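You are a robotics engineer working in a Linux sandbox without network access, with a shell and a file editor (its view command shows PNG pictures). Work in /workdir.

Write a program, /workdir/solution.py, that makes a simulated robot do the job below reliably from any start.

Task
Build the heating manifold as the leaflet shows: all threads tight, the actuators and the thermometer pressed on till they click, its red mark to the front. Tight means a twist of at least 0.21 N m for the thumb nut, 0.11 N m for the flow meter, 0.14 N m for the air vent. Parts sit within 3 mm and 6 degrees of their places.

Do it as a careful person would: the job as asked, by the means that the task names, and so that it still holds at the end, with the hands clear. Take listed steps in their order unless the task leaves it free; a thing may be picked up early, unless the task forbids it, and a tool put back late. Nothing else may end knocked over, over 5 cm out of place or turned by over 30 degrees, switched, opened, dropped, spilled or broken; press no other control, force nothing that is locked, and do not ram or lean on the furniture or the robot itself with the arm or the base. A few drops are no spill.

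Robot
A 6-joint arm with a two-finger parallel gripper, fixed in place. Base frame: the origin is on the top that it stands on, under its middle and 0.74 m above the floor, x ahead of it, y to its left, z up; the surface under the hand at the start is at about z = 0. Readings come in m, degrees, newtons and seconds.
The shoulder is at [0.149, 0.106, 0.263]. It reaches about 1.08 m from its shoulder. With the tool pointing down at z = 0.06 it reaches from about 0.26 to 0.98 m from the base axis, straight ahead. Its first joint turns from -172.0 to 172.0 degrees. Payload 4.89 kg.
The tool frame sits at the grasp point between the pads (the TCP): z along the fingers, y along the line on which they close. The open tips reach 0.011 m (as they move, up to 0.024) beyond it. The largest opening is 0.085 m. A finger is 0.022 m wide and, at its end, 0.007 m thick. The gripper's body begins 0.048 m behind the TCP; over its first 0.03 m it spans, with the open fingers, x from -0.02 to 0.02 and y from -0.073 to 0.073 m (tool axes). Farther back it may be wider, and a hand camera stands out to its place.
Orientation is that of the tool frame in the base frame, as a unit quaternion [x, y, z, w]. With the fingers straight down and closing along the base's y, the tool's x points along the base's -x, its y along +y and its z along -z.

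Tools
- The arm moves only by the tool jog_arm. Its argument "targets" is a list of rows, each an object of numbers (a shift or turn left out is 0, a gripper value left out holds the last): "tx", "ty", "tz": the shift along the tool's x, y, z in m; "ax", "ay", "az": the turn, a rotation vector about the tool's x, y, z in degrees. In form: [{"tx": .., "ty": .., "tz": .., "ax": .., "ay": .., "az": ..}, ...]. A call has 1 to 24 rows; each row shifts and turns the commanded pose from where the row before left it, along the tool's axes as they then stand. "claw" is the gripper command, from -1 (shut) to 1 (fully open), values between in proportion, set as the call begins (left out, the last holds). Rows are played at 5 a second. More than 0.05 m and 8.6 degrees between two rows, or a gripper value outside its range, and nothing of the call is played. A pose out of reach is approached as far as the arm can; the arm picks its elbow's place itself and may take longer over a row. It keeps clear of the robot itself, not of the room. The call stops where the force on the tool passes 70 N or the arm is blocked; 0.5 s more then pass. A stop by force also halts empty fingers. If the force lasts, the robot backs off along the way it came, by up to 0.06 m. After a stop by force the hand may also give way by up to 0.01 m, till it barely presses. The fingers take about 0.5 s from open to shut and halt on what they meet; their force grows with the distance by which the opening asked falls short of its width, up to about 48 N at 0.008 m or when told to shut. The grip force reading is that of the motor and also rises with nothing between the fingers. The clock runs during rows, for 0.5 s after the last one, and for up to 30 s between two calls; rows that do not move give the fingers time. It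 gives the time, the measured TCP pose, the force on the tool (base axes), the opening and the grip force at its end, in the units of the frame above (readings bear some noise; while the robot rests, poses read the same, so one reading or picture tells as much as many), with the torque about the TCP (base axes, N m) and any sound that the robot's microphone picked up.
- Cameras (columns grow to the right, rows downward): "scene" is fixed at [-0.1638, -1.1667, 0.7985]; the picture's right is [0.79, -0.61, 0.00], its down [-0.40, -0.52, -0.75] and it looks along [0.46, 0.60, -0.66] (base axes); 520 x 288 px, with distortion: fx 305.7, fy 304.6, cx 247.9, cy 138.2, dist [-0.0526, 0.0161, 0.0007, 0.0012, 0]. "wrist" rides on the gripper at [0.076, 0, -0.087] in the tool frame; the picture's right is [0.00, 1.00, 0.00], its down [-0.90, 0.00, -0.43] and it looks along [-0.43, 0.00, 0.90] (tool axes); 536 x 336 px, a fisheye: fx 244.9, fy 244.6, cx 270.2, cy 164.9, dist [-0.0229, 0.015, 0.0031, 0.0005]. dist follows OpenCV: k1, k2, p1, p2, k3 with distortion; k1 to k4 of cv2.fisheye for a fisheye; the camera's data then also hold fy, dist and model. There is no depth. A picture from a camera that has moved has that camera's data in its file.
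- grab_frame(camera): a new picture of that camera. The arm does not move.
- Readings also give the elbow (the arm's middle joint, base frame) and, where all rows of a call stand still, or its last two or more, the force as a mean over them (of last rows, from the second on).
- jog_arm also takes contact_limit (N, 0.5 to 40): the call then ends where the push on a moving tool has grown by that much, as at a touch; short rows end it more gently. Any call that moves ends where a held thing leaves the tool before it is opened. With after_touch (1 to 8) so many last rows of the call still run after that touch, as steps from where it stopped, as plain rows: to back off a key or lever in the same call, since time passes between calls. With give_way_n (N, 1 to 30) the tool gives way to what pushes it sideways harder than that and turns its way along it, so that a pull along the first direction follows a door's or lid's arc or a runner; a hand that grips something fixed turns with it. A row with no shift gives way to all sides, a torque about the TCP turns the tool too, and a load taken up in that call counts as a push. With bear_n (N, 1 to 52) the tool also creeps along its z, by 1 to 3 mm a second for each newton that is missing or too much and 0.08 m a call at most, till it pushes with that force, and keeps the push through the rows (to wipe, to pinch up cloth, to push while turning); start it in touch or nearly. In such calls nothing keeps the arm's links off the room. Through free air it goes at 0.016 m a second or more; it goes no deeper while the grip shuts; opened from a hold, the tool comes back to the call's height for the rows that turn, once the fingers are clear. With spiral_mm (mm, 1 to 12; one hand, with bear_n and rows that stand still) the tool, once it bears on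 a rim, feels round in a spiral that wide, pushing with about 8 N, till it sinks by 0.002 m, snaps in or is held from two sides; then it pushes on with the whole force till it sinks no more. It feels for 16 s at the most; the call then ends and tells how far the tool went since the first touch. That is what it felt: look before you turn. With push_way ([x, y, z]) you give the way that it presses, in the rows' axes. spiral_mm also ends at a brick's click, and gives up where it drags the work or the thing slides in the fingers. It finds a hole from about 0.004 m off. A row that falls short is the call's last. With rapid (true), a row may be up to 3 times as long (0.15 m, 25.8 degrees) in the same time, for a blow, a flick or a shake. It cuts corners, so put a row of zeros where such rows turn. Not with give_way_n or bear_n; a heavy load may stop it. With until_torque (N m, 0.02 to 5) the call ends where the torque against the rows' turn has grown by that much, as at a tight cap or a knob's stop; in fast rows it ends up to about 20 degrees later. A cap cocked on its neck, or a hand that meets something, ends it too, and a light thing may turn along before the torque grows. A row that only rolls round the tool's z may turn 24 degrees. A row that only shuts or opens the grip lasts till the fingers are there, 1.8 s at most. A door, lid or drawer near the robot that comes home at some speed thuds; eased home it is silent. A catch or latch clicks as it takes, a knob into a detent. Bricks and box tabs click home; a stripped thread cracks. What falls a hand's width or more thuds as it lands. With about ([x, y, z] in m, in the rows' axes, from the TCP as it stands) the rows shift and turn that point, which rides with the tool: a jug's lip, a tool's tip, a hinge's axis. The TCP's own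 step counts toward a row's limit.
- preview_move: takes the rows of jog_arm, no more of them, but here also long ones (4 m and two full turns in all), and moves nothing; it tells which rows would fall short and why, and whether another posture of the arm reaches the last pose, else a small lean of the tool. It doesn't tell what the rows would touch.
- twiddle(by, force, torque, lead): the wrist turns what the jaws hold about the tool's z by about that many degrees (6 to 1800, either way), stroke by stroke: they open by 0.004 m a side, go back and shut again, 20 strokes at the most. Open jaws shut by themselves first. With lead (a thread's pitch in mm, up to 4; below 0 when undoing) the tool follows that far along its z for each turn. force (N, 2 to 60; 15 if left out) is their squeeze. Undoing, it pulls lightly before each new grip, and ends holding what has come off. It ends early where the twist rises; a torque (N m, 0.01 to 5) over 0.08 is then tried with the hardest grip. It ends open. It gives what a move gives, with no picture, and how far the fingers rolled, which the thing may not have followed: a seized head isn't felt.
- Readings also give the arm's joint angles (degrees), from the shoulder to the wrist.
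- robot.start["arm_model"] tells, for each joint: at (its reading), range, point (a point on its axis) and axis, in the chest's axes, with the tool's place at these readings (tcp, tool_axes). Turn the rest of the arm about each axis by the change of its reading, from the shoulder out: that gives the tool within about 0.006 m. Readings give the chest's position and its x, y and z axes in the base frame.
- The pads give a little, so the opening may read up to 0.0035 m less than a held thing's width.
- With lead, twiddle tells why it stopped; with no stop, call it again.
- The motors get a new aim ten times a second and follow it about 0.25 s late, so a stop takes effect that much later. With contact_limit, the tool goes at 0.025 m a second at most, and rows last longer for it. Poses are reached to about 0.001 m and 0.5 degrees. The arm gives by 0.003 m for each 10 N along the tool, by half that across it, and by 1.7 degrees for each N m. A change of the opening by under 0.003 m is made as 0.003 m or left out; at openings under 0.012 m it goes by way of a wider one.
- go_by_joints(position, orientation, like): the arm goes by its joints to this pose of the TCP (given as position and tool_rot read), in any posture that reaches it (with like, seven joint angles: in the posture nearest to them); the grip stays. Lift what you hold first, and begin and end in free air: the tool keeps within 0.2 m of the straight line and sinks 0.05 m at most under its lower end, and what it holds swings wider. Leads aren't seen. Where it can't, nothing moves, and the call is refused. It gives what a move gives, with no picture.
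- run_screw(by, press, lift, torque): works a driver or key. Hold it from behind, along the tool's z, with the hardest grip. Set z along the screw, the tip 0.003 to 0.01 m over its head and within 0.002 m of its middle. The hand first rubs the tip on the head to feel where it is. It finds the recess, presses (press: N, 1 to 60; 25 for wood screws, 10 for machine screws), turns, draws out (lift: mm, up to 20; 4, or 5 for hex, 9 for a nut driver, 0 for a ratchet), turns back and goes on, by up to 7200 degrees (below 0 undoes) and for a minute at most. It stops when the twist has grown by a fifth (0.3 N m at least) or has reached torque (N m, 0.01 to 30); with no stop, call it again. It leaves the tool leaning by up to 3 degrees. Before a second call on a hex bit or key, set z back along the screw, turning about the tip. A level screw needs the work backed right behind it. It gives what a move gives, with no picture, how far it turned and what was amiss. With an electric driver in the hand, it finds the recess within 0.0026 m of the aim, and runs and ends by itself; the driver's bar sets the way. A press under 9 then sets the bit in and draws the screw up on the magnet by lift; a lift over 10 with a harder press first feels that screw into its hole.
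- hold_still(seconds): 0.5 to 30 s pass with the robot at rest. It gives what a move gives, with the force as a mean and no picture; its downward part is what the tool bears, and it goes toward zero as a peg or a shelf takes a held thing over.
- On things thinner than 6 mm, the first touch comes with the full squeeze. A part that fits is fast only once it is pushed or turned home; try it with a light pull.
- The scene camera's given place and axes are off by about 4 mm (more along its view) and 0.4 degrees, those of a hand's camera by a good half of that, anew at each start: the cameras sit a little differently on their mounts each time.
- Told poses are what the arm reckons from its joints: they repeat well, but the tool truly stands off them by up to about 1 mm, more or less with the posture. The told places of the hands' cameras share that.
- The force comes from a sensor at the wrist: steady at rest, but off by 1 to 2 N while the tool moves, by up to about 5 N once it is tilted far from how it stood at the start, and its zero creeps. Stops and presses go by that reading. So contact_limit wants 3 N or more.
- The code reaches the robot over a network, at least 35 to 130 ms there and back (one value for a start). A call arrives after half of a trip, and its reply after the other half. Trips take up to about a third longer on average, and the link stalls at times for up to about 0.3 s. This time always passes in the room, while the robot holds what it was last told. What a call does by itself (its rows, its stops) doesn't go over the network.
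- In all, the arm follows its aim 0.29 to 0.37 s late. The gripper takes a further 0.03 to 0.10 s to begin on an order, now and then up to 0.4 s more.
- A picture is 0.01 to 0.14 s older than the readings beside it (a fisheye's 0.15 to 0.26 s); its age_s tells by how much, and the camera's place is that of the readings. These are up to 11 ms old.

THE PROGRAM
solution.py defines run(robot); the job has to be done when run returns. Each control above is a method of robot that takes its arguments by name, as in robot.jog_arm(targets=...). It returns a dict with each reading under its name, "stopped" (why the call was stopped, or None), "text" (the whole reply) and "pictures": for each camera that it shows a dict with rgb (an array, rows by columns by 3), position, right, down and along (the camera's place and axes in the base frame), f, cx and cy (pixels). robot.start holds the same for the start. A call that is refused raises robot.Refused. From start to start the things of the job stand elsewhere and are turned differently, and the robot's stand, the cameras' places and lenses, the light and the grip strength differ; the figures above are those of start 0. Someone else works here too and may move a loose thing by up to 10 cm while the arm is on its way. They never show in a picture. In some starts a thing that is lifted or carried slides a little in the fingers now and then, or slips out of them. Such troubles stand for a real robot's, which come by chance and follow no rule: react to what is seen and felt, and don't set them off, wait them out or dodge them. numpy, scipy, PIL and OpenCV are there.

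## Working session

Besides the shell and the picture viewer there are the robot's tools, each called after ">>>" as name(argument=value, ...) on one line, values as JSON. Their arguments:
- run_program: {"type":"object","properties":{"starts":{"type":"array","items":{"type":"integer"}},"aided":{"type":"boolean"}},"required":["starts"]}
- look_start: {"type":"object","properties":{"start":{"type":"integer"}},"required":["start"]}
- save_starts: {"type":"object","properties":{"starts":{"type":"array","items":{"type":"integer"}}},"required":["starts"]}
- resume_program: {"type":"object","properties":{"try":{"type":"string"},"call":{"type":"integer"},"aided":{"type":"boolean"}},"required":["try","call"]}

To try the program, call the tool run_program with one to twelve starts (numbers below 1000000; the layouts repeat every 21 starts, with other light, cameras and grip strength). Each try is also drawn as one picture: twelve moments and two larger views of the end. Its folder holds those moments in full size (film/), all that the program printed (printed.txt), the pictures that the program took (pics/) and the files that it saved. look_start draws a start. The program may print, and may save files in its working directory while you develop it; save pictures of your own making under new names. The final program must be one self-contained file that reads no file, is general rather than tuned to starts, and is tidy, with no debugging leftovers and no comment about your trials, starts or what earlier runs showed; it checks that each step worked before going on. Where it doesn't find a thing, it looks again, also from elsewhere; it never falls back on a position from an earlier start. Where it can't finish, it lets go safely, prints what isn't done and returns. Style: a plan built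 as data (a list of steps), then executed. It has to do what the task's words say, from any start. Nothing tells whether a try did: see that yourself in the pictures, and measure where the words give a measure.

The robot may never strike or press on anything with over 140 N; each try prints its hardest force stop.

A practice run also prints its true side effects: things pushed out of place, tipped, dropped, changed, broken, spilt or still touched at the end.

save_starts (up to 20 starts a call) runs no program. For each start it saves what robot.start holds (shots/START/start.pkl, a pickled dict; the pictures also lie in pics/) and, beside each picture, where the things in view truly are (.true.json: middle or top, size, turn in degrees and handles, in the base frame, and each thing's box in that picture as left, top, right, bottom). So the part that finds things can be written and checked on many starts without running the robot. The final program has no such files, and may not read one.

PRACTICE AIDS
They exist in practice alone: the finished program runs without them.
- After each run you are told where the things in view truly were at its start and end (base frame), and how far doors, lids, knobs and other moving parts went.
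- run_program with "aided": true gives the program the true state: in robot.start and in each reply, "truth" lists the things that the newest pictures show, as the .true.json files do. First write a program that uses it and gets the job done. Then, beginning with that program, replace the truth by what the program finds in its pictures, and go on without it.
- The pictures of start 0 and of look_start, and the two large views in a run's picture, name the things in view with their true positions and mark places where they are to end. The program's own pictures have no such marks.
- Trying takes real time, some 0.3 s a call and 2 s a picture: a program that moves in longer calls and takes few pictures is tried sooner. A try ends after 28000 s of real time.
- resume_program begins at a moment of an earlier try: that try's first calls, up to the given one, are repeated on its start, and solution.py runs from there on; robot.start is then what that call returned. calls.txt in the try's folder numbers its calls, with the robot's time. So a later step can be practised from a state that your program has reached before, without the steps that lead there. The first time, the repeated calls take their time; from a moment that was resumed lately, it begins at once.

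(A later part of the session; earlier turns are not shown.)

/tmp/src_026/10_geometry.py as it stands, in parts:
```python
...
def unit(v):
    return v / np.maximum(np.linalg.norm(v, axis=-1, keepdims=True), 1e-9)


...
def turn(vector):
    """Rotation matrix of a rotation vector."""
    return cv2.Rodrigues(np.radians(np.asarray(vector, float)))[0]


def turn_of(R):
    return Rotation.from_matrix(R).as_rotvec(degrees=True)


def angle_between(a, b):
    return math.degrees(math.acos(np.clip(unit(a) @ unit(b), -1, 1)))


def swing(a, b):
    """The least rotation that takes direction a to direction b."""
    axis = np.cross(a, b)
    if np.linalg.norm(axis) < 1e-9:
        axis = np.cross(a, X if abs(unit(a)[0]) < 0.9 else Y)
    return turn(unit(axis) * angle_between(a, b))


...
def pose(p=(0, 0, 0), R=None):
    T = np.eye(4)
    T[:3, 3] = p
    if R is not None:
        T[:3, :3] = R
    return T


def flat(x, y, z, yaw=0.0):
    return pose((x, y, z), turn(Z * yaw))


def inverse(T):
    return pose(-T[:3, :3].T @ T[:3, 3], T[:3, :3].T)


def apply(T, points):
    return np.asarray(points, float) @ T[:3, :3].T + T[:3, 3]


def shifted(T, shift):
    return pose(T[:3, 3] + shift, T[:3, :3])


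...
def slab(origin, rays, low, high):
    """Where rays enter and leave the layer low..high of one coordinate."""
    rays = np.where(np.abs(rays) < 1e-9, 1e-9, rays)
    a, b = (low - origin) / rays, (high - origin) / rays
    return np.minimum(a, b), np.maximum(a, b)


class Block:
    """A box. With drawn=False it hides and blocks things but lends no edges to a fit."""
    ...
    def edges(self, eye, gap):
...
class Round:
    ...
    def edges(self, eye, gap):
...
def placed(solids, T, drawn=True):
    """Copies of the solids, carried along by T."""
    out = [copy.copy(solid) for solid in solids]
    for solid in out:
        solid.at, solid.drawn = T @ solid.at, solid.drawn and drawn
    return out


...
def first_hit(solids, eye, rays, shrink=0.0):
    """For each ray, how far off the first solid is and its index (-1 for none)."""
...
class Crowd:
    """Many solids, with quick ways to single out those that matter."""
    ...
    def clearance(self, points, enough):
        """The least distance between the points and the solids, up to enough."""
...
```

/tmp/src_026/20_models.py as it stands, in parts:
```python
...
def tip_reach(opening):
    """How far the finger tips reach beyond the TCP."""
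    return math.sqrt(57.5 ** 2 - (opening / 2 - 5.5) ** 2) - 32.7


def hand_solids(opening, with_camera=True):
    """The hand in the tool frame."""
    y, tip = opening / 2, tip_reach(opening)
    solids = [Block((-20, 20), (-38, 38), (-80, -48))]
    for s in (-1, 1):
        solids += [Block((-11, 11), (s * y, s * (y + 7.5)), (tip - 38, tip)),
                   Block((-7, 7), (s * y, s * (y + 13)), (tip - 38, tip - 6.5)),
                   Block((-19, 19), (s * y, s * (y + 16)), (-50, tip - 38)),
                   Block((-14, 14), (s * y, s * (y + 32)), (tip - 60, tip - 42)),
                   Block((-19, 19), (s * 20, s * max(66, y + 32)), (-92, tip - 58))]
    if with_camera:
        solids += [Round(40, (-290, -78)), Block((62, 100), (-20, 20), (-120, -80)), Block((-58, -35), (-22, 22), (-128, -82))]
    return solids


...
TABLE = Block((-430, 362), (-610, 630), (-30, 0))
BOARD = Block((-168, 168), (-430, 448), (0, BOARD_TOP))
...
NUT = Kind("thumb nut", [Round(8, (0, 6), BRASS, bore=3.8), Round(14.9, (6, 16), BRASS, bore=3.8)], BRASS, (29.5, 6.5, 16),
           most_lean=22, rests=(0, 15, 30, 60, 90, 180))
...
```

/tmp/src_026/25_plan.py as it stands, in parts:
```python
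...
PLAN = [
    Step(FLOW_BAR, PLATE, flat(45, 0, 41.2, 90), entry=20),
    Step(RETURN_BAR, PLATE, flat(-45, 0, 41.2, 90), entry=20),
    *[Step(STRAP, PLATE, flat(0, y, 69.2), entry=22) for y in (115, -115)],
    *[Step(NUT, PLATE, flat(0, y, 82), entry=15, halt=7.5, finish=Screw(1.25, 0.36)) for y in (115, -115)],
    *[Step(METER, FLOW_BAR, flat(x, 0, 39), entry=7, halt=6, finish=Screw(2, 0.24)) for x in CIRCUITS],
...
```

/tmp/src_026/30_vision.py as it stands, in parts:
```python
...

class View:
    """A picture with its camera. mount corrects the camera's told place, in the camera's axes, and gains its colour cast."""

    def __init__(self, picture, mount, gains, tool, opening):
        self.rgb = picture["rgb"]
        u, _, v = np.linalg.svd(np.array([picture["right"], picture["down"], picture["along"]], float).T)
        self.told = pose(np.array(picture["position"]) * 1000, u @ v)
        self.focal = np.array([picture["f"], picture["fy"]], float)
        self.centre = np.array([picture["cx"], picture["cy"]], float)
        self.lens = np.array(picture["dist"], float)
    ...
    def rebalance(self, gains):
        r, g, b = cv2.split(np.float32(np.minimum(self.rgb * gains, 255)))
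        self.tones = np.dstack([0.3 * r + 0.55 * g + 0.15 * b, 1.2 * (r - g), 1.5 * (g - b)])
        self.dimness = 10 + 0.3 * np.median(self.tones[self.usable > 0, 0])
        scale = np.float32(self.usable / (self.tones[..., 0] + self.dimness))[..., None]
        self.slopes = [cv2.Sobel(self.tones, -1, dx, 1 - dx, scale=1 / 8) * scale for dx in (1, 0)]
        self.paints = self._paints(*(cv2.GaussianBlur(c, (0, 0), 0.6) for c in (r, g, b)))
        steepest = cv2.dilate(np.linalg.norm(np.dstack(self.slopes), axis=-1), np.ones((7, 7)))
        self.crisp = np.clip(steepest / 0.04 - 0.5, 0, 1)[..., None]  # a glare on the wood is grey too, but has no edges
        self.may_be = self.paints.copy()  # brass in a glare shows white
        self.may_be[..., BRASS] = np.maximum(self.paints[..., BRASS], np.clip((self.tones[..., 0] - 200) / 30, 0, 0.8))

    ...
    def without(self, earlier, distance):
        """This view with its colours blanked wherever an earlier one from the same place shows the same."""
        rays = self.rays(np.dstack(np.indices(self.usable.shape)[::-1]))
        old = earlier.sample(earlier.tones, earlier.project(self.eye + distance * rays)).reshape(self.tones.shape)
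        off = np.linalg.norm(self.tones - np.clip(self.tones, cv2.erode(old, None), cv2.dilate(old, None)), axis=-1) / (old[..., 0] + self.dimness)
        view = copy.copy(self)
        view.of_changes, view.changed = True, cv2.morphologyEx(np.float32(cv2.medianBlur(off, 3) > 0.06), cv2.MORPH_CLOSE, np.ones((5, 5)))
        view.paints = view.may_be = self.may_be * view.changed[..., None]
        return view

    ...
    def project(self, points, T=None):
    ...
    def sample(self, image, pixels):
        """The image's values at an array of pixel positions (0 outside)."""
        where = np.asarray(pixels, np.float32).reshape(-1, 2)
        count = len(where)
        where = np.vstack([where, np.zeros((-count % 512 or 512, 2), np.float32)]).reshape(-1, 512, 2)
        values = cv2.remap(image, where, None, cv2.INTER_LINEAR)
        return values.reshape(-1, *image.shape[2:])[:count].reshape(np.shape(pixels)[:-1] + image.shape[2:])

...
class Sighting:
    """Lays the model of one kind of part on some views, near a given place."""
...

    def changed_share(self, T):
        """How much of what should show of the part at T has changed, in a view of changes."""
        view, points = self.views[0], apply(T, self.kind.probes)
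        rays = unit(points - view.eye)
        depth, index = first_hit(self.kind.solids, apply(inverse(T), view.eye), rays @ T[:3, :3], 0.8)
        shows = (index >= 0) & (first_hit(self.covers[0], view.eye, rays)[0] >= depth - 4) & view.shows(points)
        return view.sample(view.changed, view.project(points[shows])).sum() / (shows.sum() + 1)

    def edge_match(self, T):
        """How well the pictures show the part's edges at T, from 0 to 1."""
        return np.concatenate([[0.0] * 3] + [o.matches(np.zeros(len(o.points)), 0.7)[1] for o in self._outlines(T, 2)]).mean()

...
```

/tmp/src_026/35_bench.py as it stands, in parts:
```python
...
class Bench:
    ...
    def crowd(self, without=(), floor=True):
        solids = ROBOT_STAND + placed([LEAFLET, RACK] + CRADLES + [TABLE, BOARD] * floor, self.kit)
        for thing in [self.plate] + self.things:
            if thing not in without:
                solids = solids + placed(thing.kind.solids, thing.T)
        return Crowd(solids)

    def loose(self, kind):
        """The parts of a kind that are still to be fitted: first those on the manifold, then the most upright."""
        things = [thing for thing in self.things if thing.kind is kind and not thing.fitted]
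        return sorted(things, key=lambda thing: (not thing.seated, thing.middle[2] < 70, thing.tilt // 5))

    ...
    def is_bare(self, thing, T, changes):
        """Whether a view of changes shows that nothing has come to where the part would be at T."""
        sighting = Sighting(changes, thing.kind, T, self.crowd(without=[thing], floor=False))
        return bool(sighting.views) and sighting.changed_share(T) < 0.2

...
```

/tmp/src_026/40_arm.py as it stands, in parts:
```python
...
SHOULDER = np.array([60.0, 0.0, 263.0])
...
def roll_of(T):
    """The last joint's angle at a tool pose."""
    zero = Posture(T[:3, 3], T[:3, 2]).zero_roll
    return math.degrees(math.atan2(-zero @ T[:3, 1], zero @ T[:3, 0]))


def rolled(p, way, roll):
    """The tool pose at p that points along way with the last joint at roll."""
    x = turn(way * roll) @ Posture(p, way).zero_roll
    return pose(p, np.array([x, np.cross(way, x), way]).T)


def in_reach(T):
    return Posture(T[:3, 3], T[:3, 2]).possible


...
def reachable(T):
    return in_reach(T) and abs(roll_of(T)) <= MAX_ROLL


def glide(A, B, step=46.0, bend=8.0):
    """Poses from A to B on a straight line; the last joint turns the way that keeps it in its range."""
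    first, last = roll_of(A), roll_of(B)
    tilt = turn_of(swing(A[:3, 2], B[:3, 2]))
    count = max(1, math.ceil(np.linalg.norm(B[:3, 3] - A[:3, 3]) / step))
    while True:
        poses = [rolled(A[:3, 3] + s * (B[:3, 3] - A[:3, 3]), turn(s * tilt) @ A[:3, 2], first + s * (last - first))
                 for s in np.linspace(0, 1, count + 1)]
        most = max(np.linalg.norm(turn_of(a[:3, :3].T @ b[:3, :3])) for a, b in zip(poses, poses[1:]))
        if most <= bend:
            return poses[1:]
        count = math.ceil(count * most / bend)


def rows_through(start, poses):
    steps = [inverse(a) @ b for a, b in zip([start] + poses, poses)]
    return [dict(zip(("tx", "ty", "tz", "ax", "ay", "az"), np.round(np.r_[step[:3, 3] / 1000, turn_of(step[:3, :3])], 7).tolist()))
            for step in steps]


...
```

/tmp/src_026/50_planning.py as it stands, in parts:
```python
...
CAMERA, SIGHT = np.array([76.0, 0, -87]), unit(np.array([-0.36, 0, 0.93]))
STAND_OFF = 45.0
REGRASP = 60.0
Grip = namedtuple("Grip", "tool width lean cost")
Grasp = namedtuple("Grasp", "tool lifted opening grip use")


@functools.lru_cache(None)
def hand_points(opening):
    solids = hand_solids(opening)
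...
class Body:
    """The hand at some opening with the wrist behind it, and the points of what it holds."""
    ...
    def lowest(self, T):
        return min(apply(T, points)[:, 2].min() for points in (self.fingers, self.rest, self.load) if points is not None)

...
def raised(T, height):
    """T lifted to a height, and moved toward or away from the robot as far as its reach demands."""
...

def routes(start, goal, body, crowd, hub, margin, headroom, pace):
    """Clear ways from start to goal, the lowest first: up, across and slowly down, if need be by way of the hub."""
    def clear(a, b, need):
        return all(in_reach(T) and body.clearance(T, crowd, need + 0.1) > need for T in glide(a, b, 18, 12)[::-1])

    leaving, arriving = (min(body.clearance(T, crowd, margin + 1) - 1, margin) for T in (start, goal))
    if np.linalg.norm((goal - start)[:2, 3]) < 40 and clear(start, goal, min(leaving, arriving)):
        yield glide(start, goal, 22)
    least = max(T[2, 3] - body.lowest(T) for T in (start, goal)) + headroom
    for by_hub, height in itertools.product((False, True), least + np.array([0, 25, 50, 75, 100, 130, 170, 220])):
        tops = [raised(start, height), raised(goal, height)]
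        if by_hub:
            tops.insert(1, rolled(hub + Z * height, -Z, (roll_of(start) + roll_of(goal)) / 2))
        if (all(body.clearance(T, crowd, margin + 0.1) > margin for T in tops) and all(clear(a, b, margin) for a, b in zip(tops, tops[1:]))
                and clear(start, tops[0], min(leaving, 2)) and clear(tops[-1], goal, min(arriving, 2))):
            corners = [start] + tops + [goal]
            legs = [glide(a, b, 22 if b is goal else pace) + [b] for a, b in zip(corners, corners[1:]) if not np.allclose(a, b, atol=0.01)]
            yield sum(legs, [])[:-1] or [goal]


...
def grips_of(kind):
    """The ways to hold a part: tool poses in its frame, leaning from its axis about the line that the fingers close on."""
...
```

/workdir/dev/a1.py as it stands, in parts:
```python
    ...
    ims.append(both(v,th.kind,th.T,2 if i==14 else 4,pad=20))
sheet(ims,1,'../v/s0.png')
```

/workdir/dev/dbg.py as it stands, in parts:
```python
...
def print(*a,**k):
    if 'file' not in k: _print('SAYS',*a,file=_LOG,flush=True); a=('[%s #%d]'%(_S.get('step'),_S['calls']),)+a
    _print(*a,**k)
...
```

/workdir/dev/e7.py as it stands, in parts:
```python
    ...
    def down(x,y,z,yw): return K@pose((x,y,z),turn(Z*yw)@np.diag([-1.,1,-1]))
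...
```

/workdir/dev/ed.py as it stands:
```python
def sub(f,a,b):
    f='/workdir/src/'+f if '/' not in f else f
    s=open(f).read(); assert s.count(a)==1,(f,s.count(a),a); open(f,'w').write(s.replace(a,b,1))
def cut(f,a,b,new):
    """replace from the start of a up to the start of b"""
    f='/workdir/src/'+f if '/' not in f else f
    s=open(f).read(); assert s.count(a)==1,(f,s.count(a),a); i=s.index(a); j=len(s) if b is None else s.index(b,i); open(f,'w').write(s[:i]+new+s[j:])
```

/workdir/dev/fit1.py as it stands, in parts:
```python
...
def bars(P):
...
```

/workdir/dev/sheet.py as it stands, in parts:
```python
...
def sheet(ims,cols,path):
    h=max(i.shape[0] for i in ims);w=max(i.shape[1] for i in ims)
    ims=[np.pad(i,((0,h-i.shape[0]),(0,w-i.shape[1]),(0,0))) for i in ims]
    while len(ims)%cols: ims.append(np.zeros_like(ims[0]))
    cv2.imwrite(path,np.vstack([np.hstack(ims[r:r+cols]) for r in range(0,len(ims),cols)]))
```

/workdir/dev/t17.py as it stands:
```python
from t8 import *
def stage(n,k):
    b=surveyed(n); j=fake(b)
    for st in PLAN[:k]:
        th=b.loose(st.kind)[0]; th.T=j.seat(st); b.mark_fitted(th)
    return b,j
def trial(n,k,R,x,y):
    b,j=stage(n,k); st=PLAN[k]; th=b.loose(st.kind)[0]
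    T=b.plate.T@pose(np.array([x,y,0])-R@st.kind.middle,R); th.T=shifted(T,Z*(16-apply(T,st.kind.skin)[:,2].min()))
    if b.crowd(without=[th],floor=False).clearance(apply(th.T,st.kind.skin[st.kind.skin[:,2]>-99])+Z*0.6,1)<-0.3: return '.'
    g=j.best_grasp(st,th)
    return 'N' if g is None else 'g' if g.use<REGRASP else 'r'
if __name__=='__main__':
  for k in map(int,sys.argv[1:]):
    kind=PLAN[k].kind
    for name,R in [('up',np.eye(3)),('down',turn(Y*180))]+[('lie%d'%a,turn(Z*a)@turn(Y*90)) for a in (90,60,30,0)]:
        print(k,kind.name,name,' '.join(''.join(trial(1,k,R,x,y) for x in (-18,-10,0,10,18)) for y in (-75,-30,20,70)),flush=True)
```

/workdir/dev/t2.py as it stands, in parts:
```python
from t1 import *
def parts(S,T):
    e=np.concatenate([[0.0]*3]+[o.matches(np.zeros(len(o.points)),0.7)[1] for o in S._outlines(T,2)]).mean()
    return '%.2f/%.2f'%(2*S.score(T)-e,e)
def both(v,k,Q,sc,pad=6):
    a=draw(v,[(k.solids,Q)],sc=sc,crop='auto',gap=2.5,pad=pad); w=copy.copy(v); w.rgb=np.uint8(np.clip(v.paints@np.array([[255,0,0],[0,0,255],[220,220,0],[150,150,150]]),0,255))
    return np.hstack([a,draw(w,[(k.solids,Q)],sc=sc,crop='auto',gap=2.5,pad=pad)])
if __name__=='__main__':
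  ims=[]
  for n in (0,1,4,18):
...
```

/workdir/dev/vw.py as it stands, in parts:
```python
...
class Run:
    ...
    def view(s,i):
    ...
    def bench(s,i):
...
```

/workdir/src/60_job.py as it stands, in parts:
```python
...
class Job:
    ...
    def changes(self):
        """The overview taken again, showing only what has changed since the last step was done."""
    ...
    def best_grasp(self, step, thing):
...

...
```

```bash
cat /tmp/a.txt /tmp/b.txt; kill -- -$(cat /tmp/bash_jobs.1000/2387b264c55d/pid); cd /workdir/dev; cat > e.py <<'EOF'
from t17 import *
b,j=stage(1,5); st=PLAN[5]; th=b.loose(st.kind)[0]; th.T=b.plate.T@pose((-1,45,16))
around = Crowd(b.crowd(without=[th], floor=False).solids + placed([TABLE, BOARD], shifted(b.kit, -Z)))
for spin in (0,180):
  for g in grips_of(NUT)[:6]:
    T=th.T@flat(0,0,0,spin)@g.tool; B=Body(g.width)
    print(spin,g.lean,g.cost,np.round(apply(inverse(b.kit),T[:3,3])),reachable(T),[round(around.clearance(apply(T,p),30),1) for p in (B.fingers,B.rest)],round(B.clearance(T,around,8),1))
t=time.time(); print(j.best_grasp(st,th)); print(time.time()-t)
EOF
export OMP_NUM_THREADS=1; python e.py
```

```text
5 thumb nut up .NNN. gggg. gggg. NNNNN
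5 thumb nut down .NNN. .NrNN .NrNN NNNNN
5 thumb nut lie90 .NNN. .rrr. .rrr. NNNNN
5 thumb nut lie60 .NNN. .NNN. .NNN. NNNNN
5 thumb nut lie30 NNNN. NNNN. NNNN. NNNN.
5 thumb nut lie0 NNrNN rrrrN rrrrN NNrNN
19 valve actuator up ..N.. ..g.. ..g.. ..N..
19 valve actuator down ..N.. ..N.. ..N.. ..N..
19 valve actuator lie90 ..N.. ..N.. ..N.. ..N..
19 valve actuator lie60 ..... ..... ..... .....
19 valve actuator lie30 ..... ..... ..... .....
19 valve actuator lie0 ..N.. ..N.. ..N.. ..N..
7 flow meter up .NNN. .ggg. .ggg. .NNN.
7 flow meter down .NNN. .NNN. .NNN. .NNN.
7 flow meter lie90 ..... rrrrr NNNNN NNNNN
7 flow meter lie60 ..... NNNNN NNNNN NNNNN
7 flow meter lie30 ..N.. .NN.. .NN.. NNNNN
7 flow meter lie0 ..... ..... ..... NNNNN
0 0 0 [-1. 45. 47.] True [np.float64(6.5), np.float64(-4.1)] -6.1
0 0 0 [-1. 45. 47.] True [np.float64(6.5), np.float64(-4.1)] -6.1
0 0 6.0 [-1. 45. 48.] True [np.float64(6.9), np.float64(-4.4)] -6.4
0 0 6.0 [-1. 45. 48.] True [np.float64(6.9), np.float64(-4.4)] -6.4
0 0 12 [-1. 45. 50.] True [np.float64(7.0), np.float64(-2.9)] -4.9
0 0 12 [-1. 45. 50.] True [np.float64(7.0), np.float64(-2.9)] -4.9
180 0 0 [-1. 45. 47.] True [np.float64(6.5), np.float64(-4.1)] -6.1
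180 0 0 [-1. 45. 47.] True [np.float64(6.5), np.float64(-4.1)] -6.1
180 0 6.0 [-1. 45. 48.] True [np.float64(6.9), np.float64(-4.4)] -6.4
180 0 6.0 [-1. 45. 48.] True [np.float64(6.9), np.float64(-4.4)] -6.4
180 0 12 [-1. 45. 50.] True [np.float64(7.0), np.float64(-2.9)] -4.9
180 0 12 [-1. 45. 50.] True [np.float64(7.0), np.float64(-2.9)] -4.9
None
8.548927783966064
```

```bash
cd /workdir/dev; cat > e.py <<'EOF'
from vw import *
ims=[]
for n,l in (('42',(134,135,170)),('44',(58,59,171)),('45',(101,102,103)),('47',(157,163,164)),('48',(56,57,58))):
    R=Run('026_start'+n)
    for i in l:
        im=cv2.imread(R.files[i]); cv2.putText(im,f'{n}:{i} '+R.recs[i]['who'][-22:],(5,330),0,0.5,(0,255,0),1); ims.append(im)
sheet(ims,3,'../v/s0.png')
EOF
export OMP_NUM_THREADS=1; python e.py
```

```text
(no output)
```

View /workdir/v/s0.png

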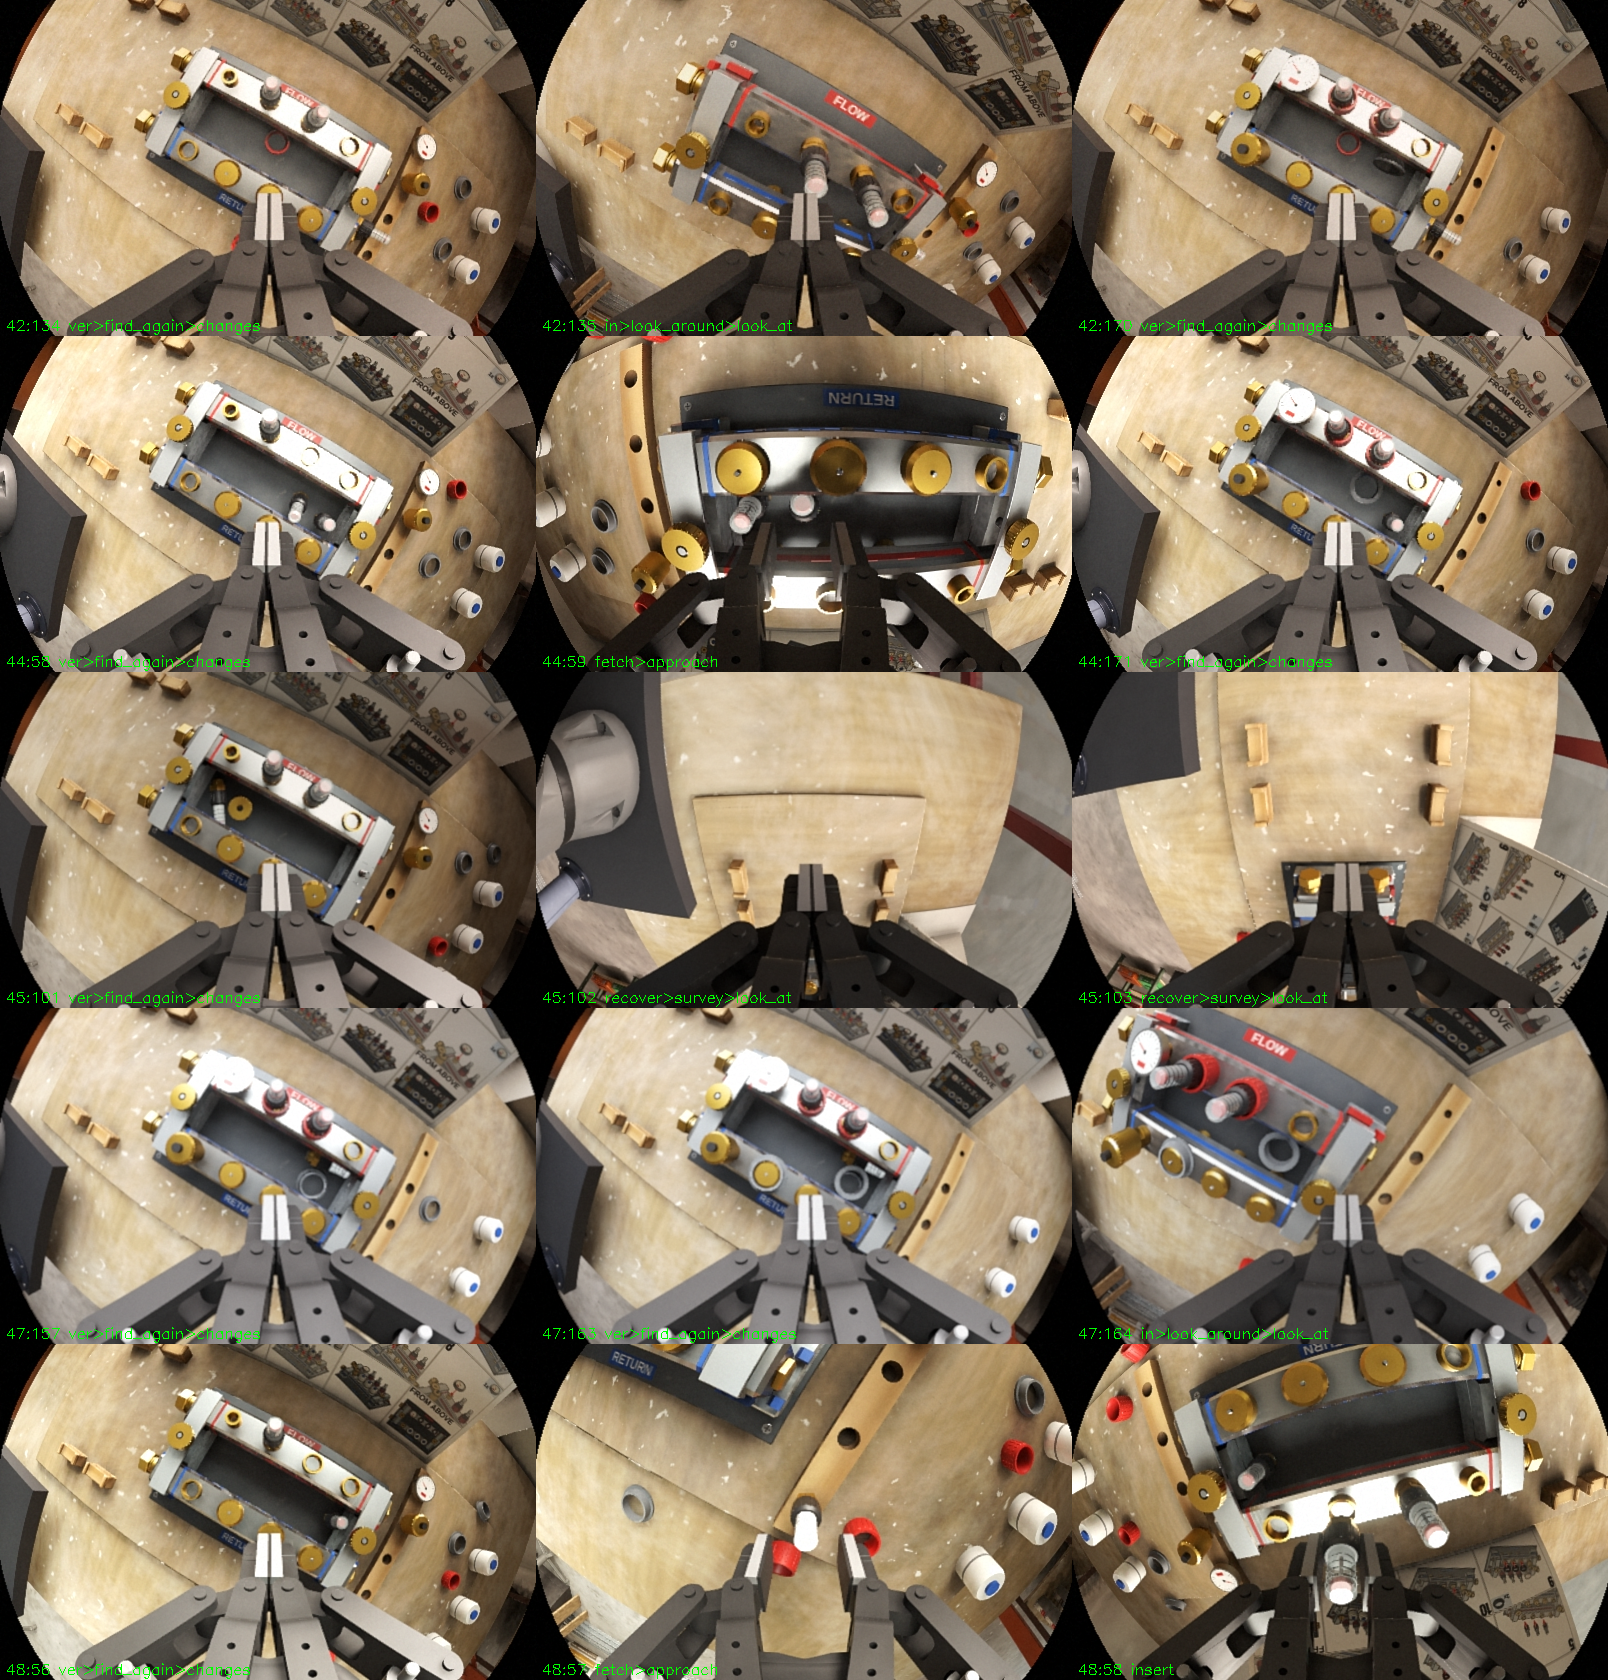

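```bash
cd /workdir/runs; for d in 0*_start*; do [ -f $d/log.txt ] || continue; awk -v d=$d '/^STEP/{s=$3" "$4} /^DROPPED/{skip=1} /left the tool/{ if (prev !~ /xxxx/) {line=$0; getline nx; if (nx !~ /DROPPED/) print d, s, substr(line,1,95)} }' $d/log.txt; done | sed 's/>follow//' | cut -c1-150; grep -l "slipped in the" */log.txt
```

```text
014_start0 thumb nut  #205 t259 insert>press [14.6, 118.8, 129.2] r-64 l39 F [3.0, -0.0, 2.0] w22.8/6 the tool went 
014_start7 thumb nut  #98 t143 insert>travel [119.2, -231.1, 128.5] r-2 l0 F [-0.0, 0.0, 0.0] w20.4/0 stops s
015_start1 clamp strap  #71 t106 insert>travel [-75.0, 405.3, 63.2] r-33 l30 F [0.0, 0.0, 0.0] w14.5/0 stopped 
016_start1 adapter ring  #372 t1161 insert>travel [-45.4, -23.3, 137.7] r24 l0 F [0.0, -2.0, 0.0] w29.7/0 stoppe
018_start1 flow bar  #41 t76 insert>travel [28.2, 113.4, 174.9] r-19 l1 F [-0.0, 0.0, 0.0] w26.7/0 stopped i
018_start11 thumb nut  #155 t407 put_down>travel [214.0, 323.0, 199.4] r127 l40 F [1.0, 1.0, 1.0] w20.7/0 hear
018_start8 adapter ring  #394 t1245 put_down>travel [-24.8, 100.3, 97.2] r-63 l2 F [6.0, -7.0, -5.0] w28.3/0 sto
018_start8 adapter ring  #415 t1281 recover [-29.0, 95.0, 101.3] r-137 l1 F [-2.0, -3.0, 2.0] w30.0/0 stopped in
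022_start16 return bar  #105 t183 put_down>travel [53.5, 248.2, 166.6] r55 l22 F [1.0, -0.0, 2.0] w58.0/0 stopp
023_start10 adapter ring  #424 t1233 insert>travel [-293.7, -318.1, 102.0] r59 l0 F [-0.0, 0.0, -1.0] w30.5/0 sto
023_start10 valve actuator  #468 t1289 insert>travel [-78.4, -398.4, 186.9] r152 l12 F [-0.0, 0.0, -1.0] w35.2/0 st
023_start10 valve actuator  #552 t1407 insert>travel [-79.0, -393.8, 194.5] r151 l12 F [-0.0, 0.0, -1.0] w34.8/0 he
025_start26 thumb nut  #193 t458 fetch>take [185.8, -260.1, 55.5] r129 l20 F [0.0, 0.0, -1.0] w20.4/0 stopped 
025_start26 adapter ring  #473 t1320 insert>travel [-7.9, -76.7, 172.5] r35 l1 F [0.0, 0.0, -0.0] w28.4/0 stopped
025_start27 thumb nut  #152 t236 fetch>take [116.2, -249.3, 63.2] r62 l0 F [0.0, 1.0, -0.0] w18.8/0 stopped in
025_start27 adapter ring  #414 t1265 insert>travel [83.7, -313.7, 173.7] r145 l6 F [-0.0, 0.0, 0.0] w29.6/0 heard
025_start30 adapter ring  #398 t1208 insert>travel [-58.4, -106.4, 133.9] r29 l0 F [-0.0, 0.0, -1.0] w29.6/0 stop
025_start34 thumb nut  #194 t444 insert>travel [98.6, -203.9, 116.9] r9 l0 F [-0.0, 0.0, 0.0] w21.7/0 stopped 
025_start34 thumb nut  #228 t493 fetch>take>claw [111.2, -257.1, 45.9] r70 l0 F [-1.0, 1.0, 3.0] w21.3/0 stopped in r
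026_start40 clamp strap  #88 t141 fetch>take>claw [-51.7, 418.1, 43.9] r-5 l33 F [-0.0, -2.0, 10.0] w15.2/0 stopped in 
026_start42 thumb nut  #189 t446 fetch>take [-2.3, 249.3, 62.6] r68 l0 F [-0.0, 0.0, -0.0] w18.9/0 stopped in 
026_start42 flow meter  #374 t1019 fetch>take [-30.7, -185.6, 75.9] r6 l13 F [1.0, 0.0, -0.0] w12.2/0 stopped i
026_start44 clamp strap  #116 t184 insert>travel [108.5, 267.3, 152.4] r105 l3 F [0.0, 1.0, -0.0] w14.8/0 heard:
026_start45 return bar  #66 t107 insert>travel [8.3, 325.6, 175.2] r-59 l0 F [0.0, 0.0, 0.0] w26.8/0 stopped in
026_start45 flow meter  #388 t898 insert>feel_round>press [37.3, -24.5, 149.0] r-58 l1 F [1.0, 1.0, 8.0] w13.6/5 the t
026_start47 clamp strap  #95 t154 fetch>take [-76.8, 405.9, 61.2] r-34 l30 F [1.0, -0.0, -1.0] w14.9/0 stopped i
026_start48 adapter ring  #723 t1534 insert>travel [4.8, -107.9, 148.6] r154 l6 F [1.0, -0.0, 0.0] w28.8/0 stopped in ro
026_start48 valve actuator  #904 t1808 recover [84.3, -394.4, 83.7] r147 l20 F [0.0, -2.0, -0.0] w34.0/0 stopped in
026_start51 clamp strap  #129 t219 insert>travel [26.2, 124.8, 154.4] r-86 l2 F [-0.0, -0.0, -1.0] w14.8/0 stopp
026_start51 clamp strap  #183 t298 fetch>take>claw [17.0, 283.9, 40.3] r-59 l0 F [-1.0, -0.0, 4.0] w12.9/0 stopped in r
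026_start45/log.txt
026_start48/log.txt
```

```bash
cd /workdir/dev; cat > e.py <<'EOF'
from vw import *
def link(a,b,half,thick):
    a,b=np.array([0,*a]),np.array([0,*b]); L=np.linalg.norm(b-a)
    return Block((-half,half),(-thick,thick),(-thick,L+thick),at=pose(a,turn(X*-math.degrees(math.atan2((b-a)[1],(b-a)[2])))))
def knee(y,tip):
    a,b=np.array([30.6,-83.5]),np.array([y+25.7,tip-51]); d=np.linalg.norm(b-a); r1,r2=31.7,47.7
    t=(r1*r1-r2*r2+d*d)/(2*d); h=math.sqrt(r1*r1-t*t); u=(b-a)/d
    return a+t*u+h*np.array([u[1],-u[0]])
for w in (0,20,40,60,85): print(w,knee(w/2,tip_reach(w)).round(1),round(w/2+25.7,1),round(tip_reach(w)-51,1))
ims=[]
for n,i in (('026_start47',157),('026_start48',57),('026_start44',59),('026_start48',14)):
    R=Run(n); v=R.view(i); w=R.recs[i]['opening']; y,tip=w/2,tip_reach(w); k=knee(y,tip)
    im=cv2.resize(np.uint8(255*(cv2.imread(R.files[i])/255)**0.6),None,fx=2,fy=2,interpolation=cv2.INTER_CUBIC)
    for s,c in ((link(k,(y+25.7,tip-51),14,5.5),(0,255,0)),(link((13.2,-77.5),(y+7.7,tip-44.5),19.5,6),(0,0,255))):
        p=apply(v.tool@s.at,s.edges(None,1.5)[0])
        for q in v.project(p): cv2.circle(im,tuple(np.int32(q*2+0.5)),1,c,-1)
    ims.append(im[330:,400:]); print(w)
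sheet(ims,2,'../v/s0.png')
EOF
export OMP_NUM_THREADS=1; python e.py
```

```text
0 [ 55.4 -63.8] 25.7 -26.5
20 [ 58.4 -68.3] 35.7 -26.4
40 [ 60.6 -73.4] 45.7 -28.1
60 [ 62. -79.] 55.7 -31.7
85 [ 62.1 -87. ] 68.2 -39.7
0.0
36.0
30.0
44.4
```

View /workdir/v/s0.png

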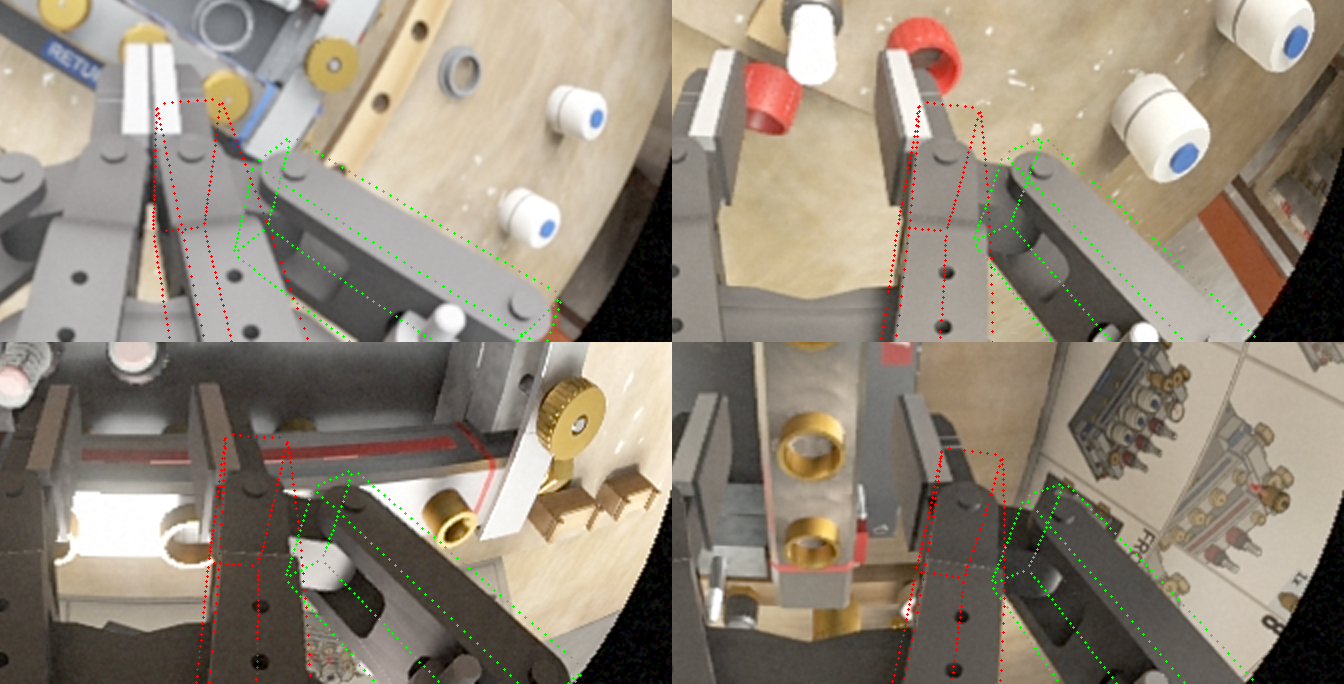

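```bash
cd /workdir/dev; cat > e.py <<'EOF'
from ed import *
cut('20_models.py','def hand_solids(','    if with_camera:','''def hand_solids(opening, with_camera=True):
    """The hand in the tool frame. The outer link of each finger runs from its knuckle back to a knee."""
    y, tip, bend = opening / 2, tip_reach(opening), math.radians(38.4 - 0.53 * opening)
    solids = [Block((-20, 20), (-38, 38), (-80, -48))]
    for s in (-1, 1):
        knuckle, knee = np.array([0, s * (y + 25.7), tip - 51]), np.array([0, s * (30.6 + 31.7 * math.cos(bend)), 31.7 * math.sin(bend) - 83.5])
        solids += [Block((-11, 11), (s * y, s * (y + 7.5)), (tip - 38, tip)),
                   Block((-7, 7), (s * y, s * (y + 13)), (tip - 38, tip - 6.5)),
                   Block((-19.5, 19.5), (s * y, s * (y + 16)), (-62, tip - 38)),
                   Block((-14, 14), (s * y, knuckle[1]), (tip - 60, tip - 42)),
                   Block((-15, 15), (-6.5, 6.5), (-53.5, 6), at=pose(knuckle, swing(Z, knuckle - knee))),
                   Block((-17, 17), (s * 20, knee[1] + s * 4), (-92, knee[2]))]
''')
sub('30_vision.py','''        view.of_changes, view.changed = True, cv2.morphologyEx(np.float32(cv2.medianBlur(off, 3) > 0.06), cv2.MORPH_CLOSE, np.ones((5, 5)))
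''','''        view.of_changes, view.changed = True, cv2.morphologyEx(np.float32(cv2.medianBlur(off, 3) > 0.06), cv2.MORPH_CLOSE, np.ones((5, 5)))
        view.alike = self.usable * (1 - view.changed) * (old[..., 0] < GLARE)
''')
sub('30_vision.py','''class View:
''','''GLARE = 230


class View:
''')
sub('30_vision.py','np.clip((self.tones[..., 0] - 200) / 30, 0, 0.8)','np.clip((self.tones[..., 0] - GLARE) / 30 + 1, 0, 0.8)')
cut('30_vision.py','    def changed_share(','    def edge_match(','''    def alike_share(self, T):
        """How much of what should show of the part at T is surely as it was, in a view of changes."""
        view, points = self.views[0], apply(T, self.kind.probes)
        rays = unit(points - view.eye)
        depth, index = first_hit(self.kind.solids, apply(inverse(T), view.eye), rays @ T[:3, :3], 0.8)
        pixels = view.project(points[(index >= 0) & (first_hit(self.covers[0], view.eye, rays)[0] >= depth - 4)])
        alike, changed = (view.sample(image, pixels).sum() for image in (view.alike, view.changed * view.usable))
        return alike / (alike + changed + 0.1 * len(pixels) + 1)

''')
sub('35_bench.py','sighting.changed_share(T) < 0.2','sighting.alike_share(T) > 0.7')
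EOF
python e.py; cat > t18.py <<'EOF'
from vw import *
import glob
for d in sorted(glob.glob('/workdir/runs/'+sys.argv[1])):
    R=Run(d.split('/')[-1]); prev=None; out=[]
    for i,r in enumerate(R.recs):
        if r['who'].startswith('overview'): prev=i
        if r['who']=='confirm>changes' and prev is not None:
            b=R.bench(i); st=PLAN[r['step']]; seat=next(t for t in b.built if t.kind is st.host).T@st.seat
            th=min((t for t in b.things if t.kind is st.kind),key=lambda t:np.linalg.norm(t.middle-apply(seat,st.kind.middle)))
            v=R.view(i).without(R.view(prev),280); same=R.view(prev).without(R.view(prev),280)
            a,c=(Sighting([x],st.kind,seat,b.crowd(without=[th],floor=False)).alike_share(seat) for x in (v,same))
            if a>0.35 or c<0.8: out.append('%d:%.2f/%.2f'%(r['step'],a,c))
            if i+1<len(R.recs) and R.recs[i+1]['step']!=r['step']: prev=i
    print(d[-11:],' '.join(out),flush=True)
EOF
export OMP_NUM_THREADS=1; python t18.py '026_start4[0-4]' & python t18.py '026_start[45][15-9]'; wait;  python t18.py '025_start2*' & python t18.py '025_start3*'; wait
```

```text
026_start40 
026_start45 
026_start42 9:0.00/0.74 10:0.04/0.76
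026_start47 9:0.00/0.80 10:0.00/0.75
026_start43 2:0.22/0.64 6:0.18/0.65 7:0.02/0.70 9:0.00/0.72 10:0.00/0.66
026_start44 7:0.07/0.76 10:0.00/0.35
026_start48 18:0.00/0.53
026_start51 
025_start30 
025_start23 
025_start33 
025_start24 
025_start34 
025_start25 
025_start38 
025_start39 
025_start26 
025_start27 
025_start28 
```

```bash
cd /workdir/dev; cat > e.py <<'EOF'
from ed import *
sub('35_bench.py','sighting.alike_share(T) > 0.7','sighting.alike_share(T) > 0.55')
cut('40_arm.py','def glide(','def rows_through(','''def between(A, B, shares):
    """Poses on the straight line from A to B; the last joint turns the way that keeps it in its range."""
    first, last, tilt = roll_of(A), roll_of(B), turn_of(swing(A[:3, 2], B[:3, 2]))
    return [rolled(A[:3, 3] + s * (B - A)[:3, 3], turn(s * tilt) @ A[:3, 2], first + s * (last - first)) for s in shares]


def glide(A, B, step=46.0, bend=8.0):
    """Poses that lead from A to B by no more than a step and a bend at a time."""
    count = max(1, math.ceil(np.linalg.norm(B[:3, 3] - A[:3, 3]) / step))
    while True:
        poses = between(A, B, np.linspace(0, 1, count + 1))
        most = max(np.linalg.norm(turn_of(a[:3, :3].T @ b[:3, :3])) for a, b in zip(poses, poses[1:]))
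        if most <= bend:
            return poses[1:]
        count = math.ceil(count * most / bend)


''')
cut('50_planning.py','def routes(','@functools.lru_cache(None)\ndef grips_of','''def lengths_along(points):
    return np.cumsum(np.linalg.norm(np.diff(points, axis=0), axis=1))


def skirting(start, goal, plate):
    """Tool poses that lead from start to goal around the manifold, so that nothing is carried over the well between its bars."""
    def way_out(p):
        k = np.argmin(BERTH_AROUND - np.abs(p))
        return [np.where(np.arange(2) == k, np.copysign(BERTH_AROUND, p), p)] if np.all(np.abs(p) < BERTH_AROUND) else []

    def crosses(p, q):
        near, far = slab(p, q - p, 1 - BERTH_AROUND, BERTH_AROUND - 1)
        return max(near.max(), 0) < min(far.min(), 1)

    a, b = apply(inverse(plate), [start[:3, 3], goal[:3, 3]])[:, :2]
    corners = BERTH_AROUND * [(1, 1), (1, -1), (-1, -1), (-1, 1)]
    ways = ([*(way_out(a) or [a]), *some] + (way_out(b) or [b]) for count in range(3) for some in ([list(c) for c in itertools.permutations(corners, count)]))
    ways = ([a] * len(way_out(a)) + way + [b] * len(way_out(b)) for way in ways if not any(map(crosses, way, way[1:])))
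    way = min(ways, key=lambda way: lengths_along(way)[-1])
    poses = between(start, goal, lengths_along(way)[:-1] / lengths_along(way)[-1])
    return [rolled(apply(plate, (*p, T[2, 3])), T[:3, 2], roll_of(T)) for p, T in zip(way[1:], poses)]


def routes(start, goal, body, crowd, detours, margin, headroom, pace):
    """Clear ways from start to goal, the lowest first: up, across and slowly down.

    Each of detours gives the poses to pass through between two raised ones."""
    def clear(a, b, need):
        return all(in_reach(T) and body.clearance(T, crowd, need + 0.1) > need for T in glide(a, b, 18, 12)[::-1])

    leaving, arriving = (min(body.clearance(T, crowd, margin + 1) - 1, margin) for T in (start, goal))
    if np.linalg.norm((goal - start)[:2, 3]) < 40 and clear(start, goal, min(leaving, arriving)):
        yield glide(start, goal, 22)
    least = max(T[2, 3] - body.lowest(T) for T in (start, goal)) + headroom
    for detour, height in itertools.product(detours, least + np.array([0, 25, 50, 75, 100, 130, 170, 220])):
        tops = [raised(start, height), raised(goal, height)]
        tops[1:1] = detour(*tops)
        if (all(body.clearance(T, crowd, margin + 0.1) > margin for T in tops) and all(clear(a, b, margin) for a, b in zip(tops, tops[1:]))
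                and clear(start, tops[0], min(leaving, 2)) and clear(tops[-1], goal, min(arriving, 2))):
            corners = [start] + tops + [goal]
            legs = [glide(a, b, 22 if b is goal else pace) + [b] for a, b in zip(corners, corners[1:]) if not np.allclose(a, b, atol=0.01)]
            yield sum(legs, [])[:-1] or [goal]


def vantages(point, distance, bearing, plumb, crowd, screens):
    """Clear tool poses that have the camera look at a point past some screens, best first.

    bearing is the side the camera should be on, and plumb how much it matters that it looks straight down."""
    out, poses, costs = unit((point - SHOULDER) * (1, 1, 0)), [], []
    for lean, side, off, back in itertools.product((0, 15, -15, 30, -30, 45), (0, 25), range(-180, 180, 30), (0, 50, 110)):
        R = swing(-Z, turn(np.cross(out, Z) * lean + out * side) @ -Z) @ turn(Z * (bearing + off)) @ np.diag([1.0, -1, -1])
        poses.append(pose(point - R @ (CAMERA + (distance + back) * SIGHT), R))
        costs.append(abs(lean) + side + 0.4 * abs(off) + plumb * angle_between(R @ SIGHT, -Z) + back)
    hidden = first_hit(screens, point + 8 * Z, -np.array(poses)[:, :3, :3] @ SIGHT, -4.0)[1] >= 0
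    poses = (poses[k] for k in np.argsort(costs + 1000 * hidden, kind="stable"))
    return (T for T in poses if reachable(T) and Body(60).clearance(T, crowd, 21) > 20)


''')
sub('50_planning.py','REGRASP = 60.0\n','REGRASP = 60.0\nBERTH_AROUND = np.array([125.0, 175.0])\n')
EOF
python e.py; grep -n "def travel" -A16 ../src/60_job.py | head -3
```

```text
18:    def travel(self, goal, opening=None):
19-        arm, bench = self.arm, self.bench
20-        body = Body(max(arm.opening, opening or 0), apply(self.in_hand, self.held.kind.skin[::3]) if self.held else None)
```

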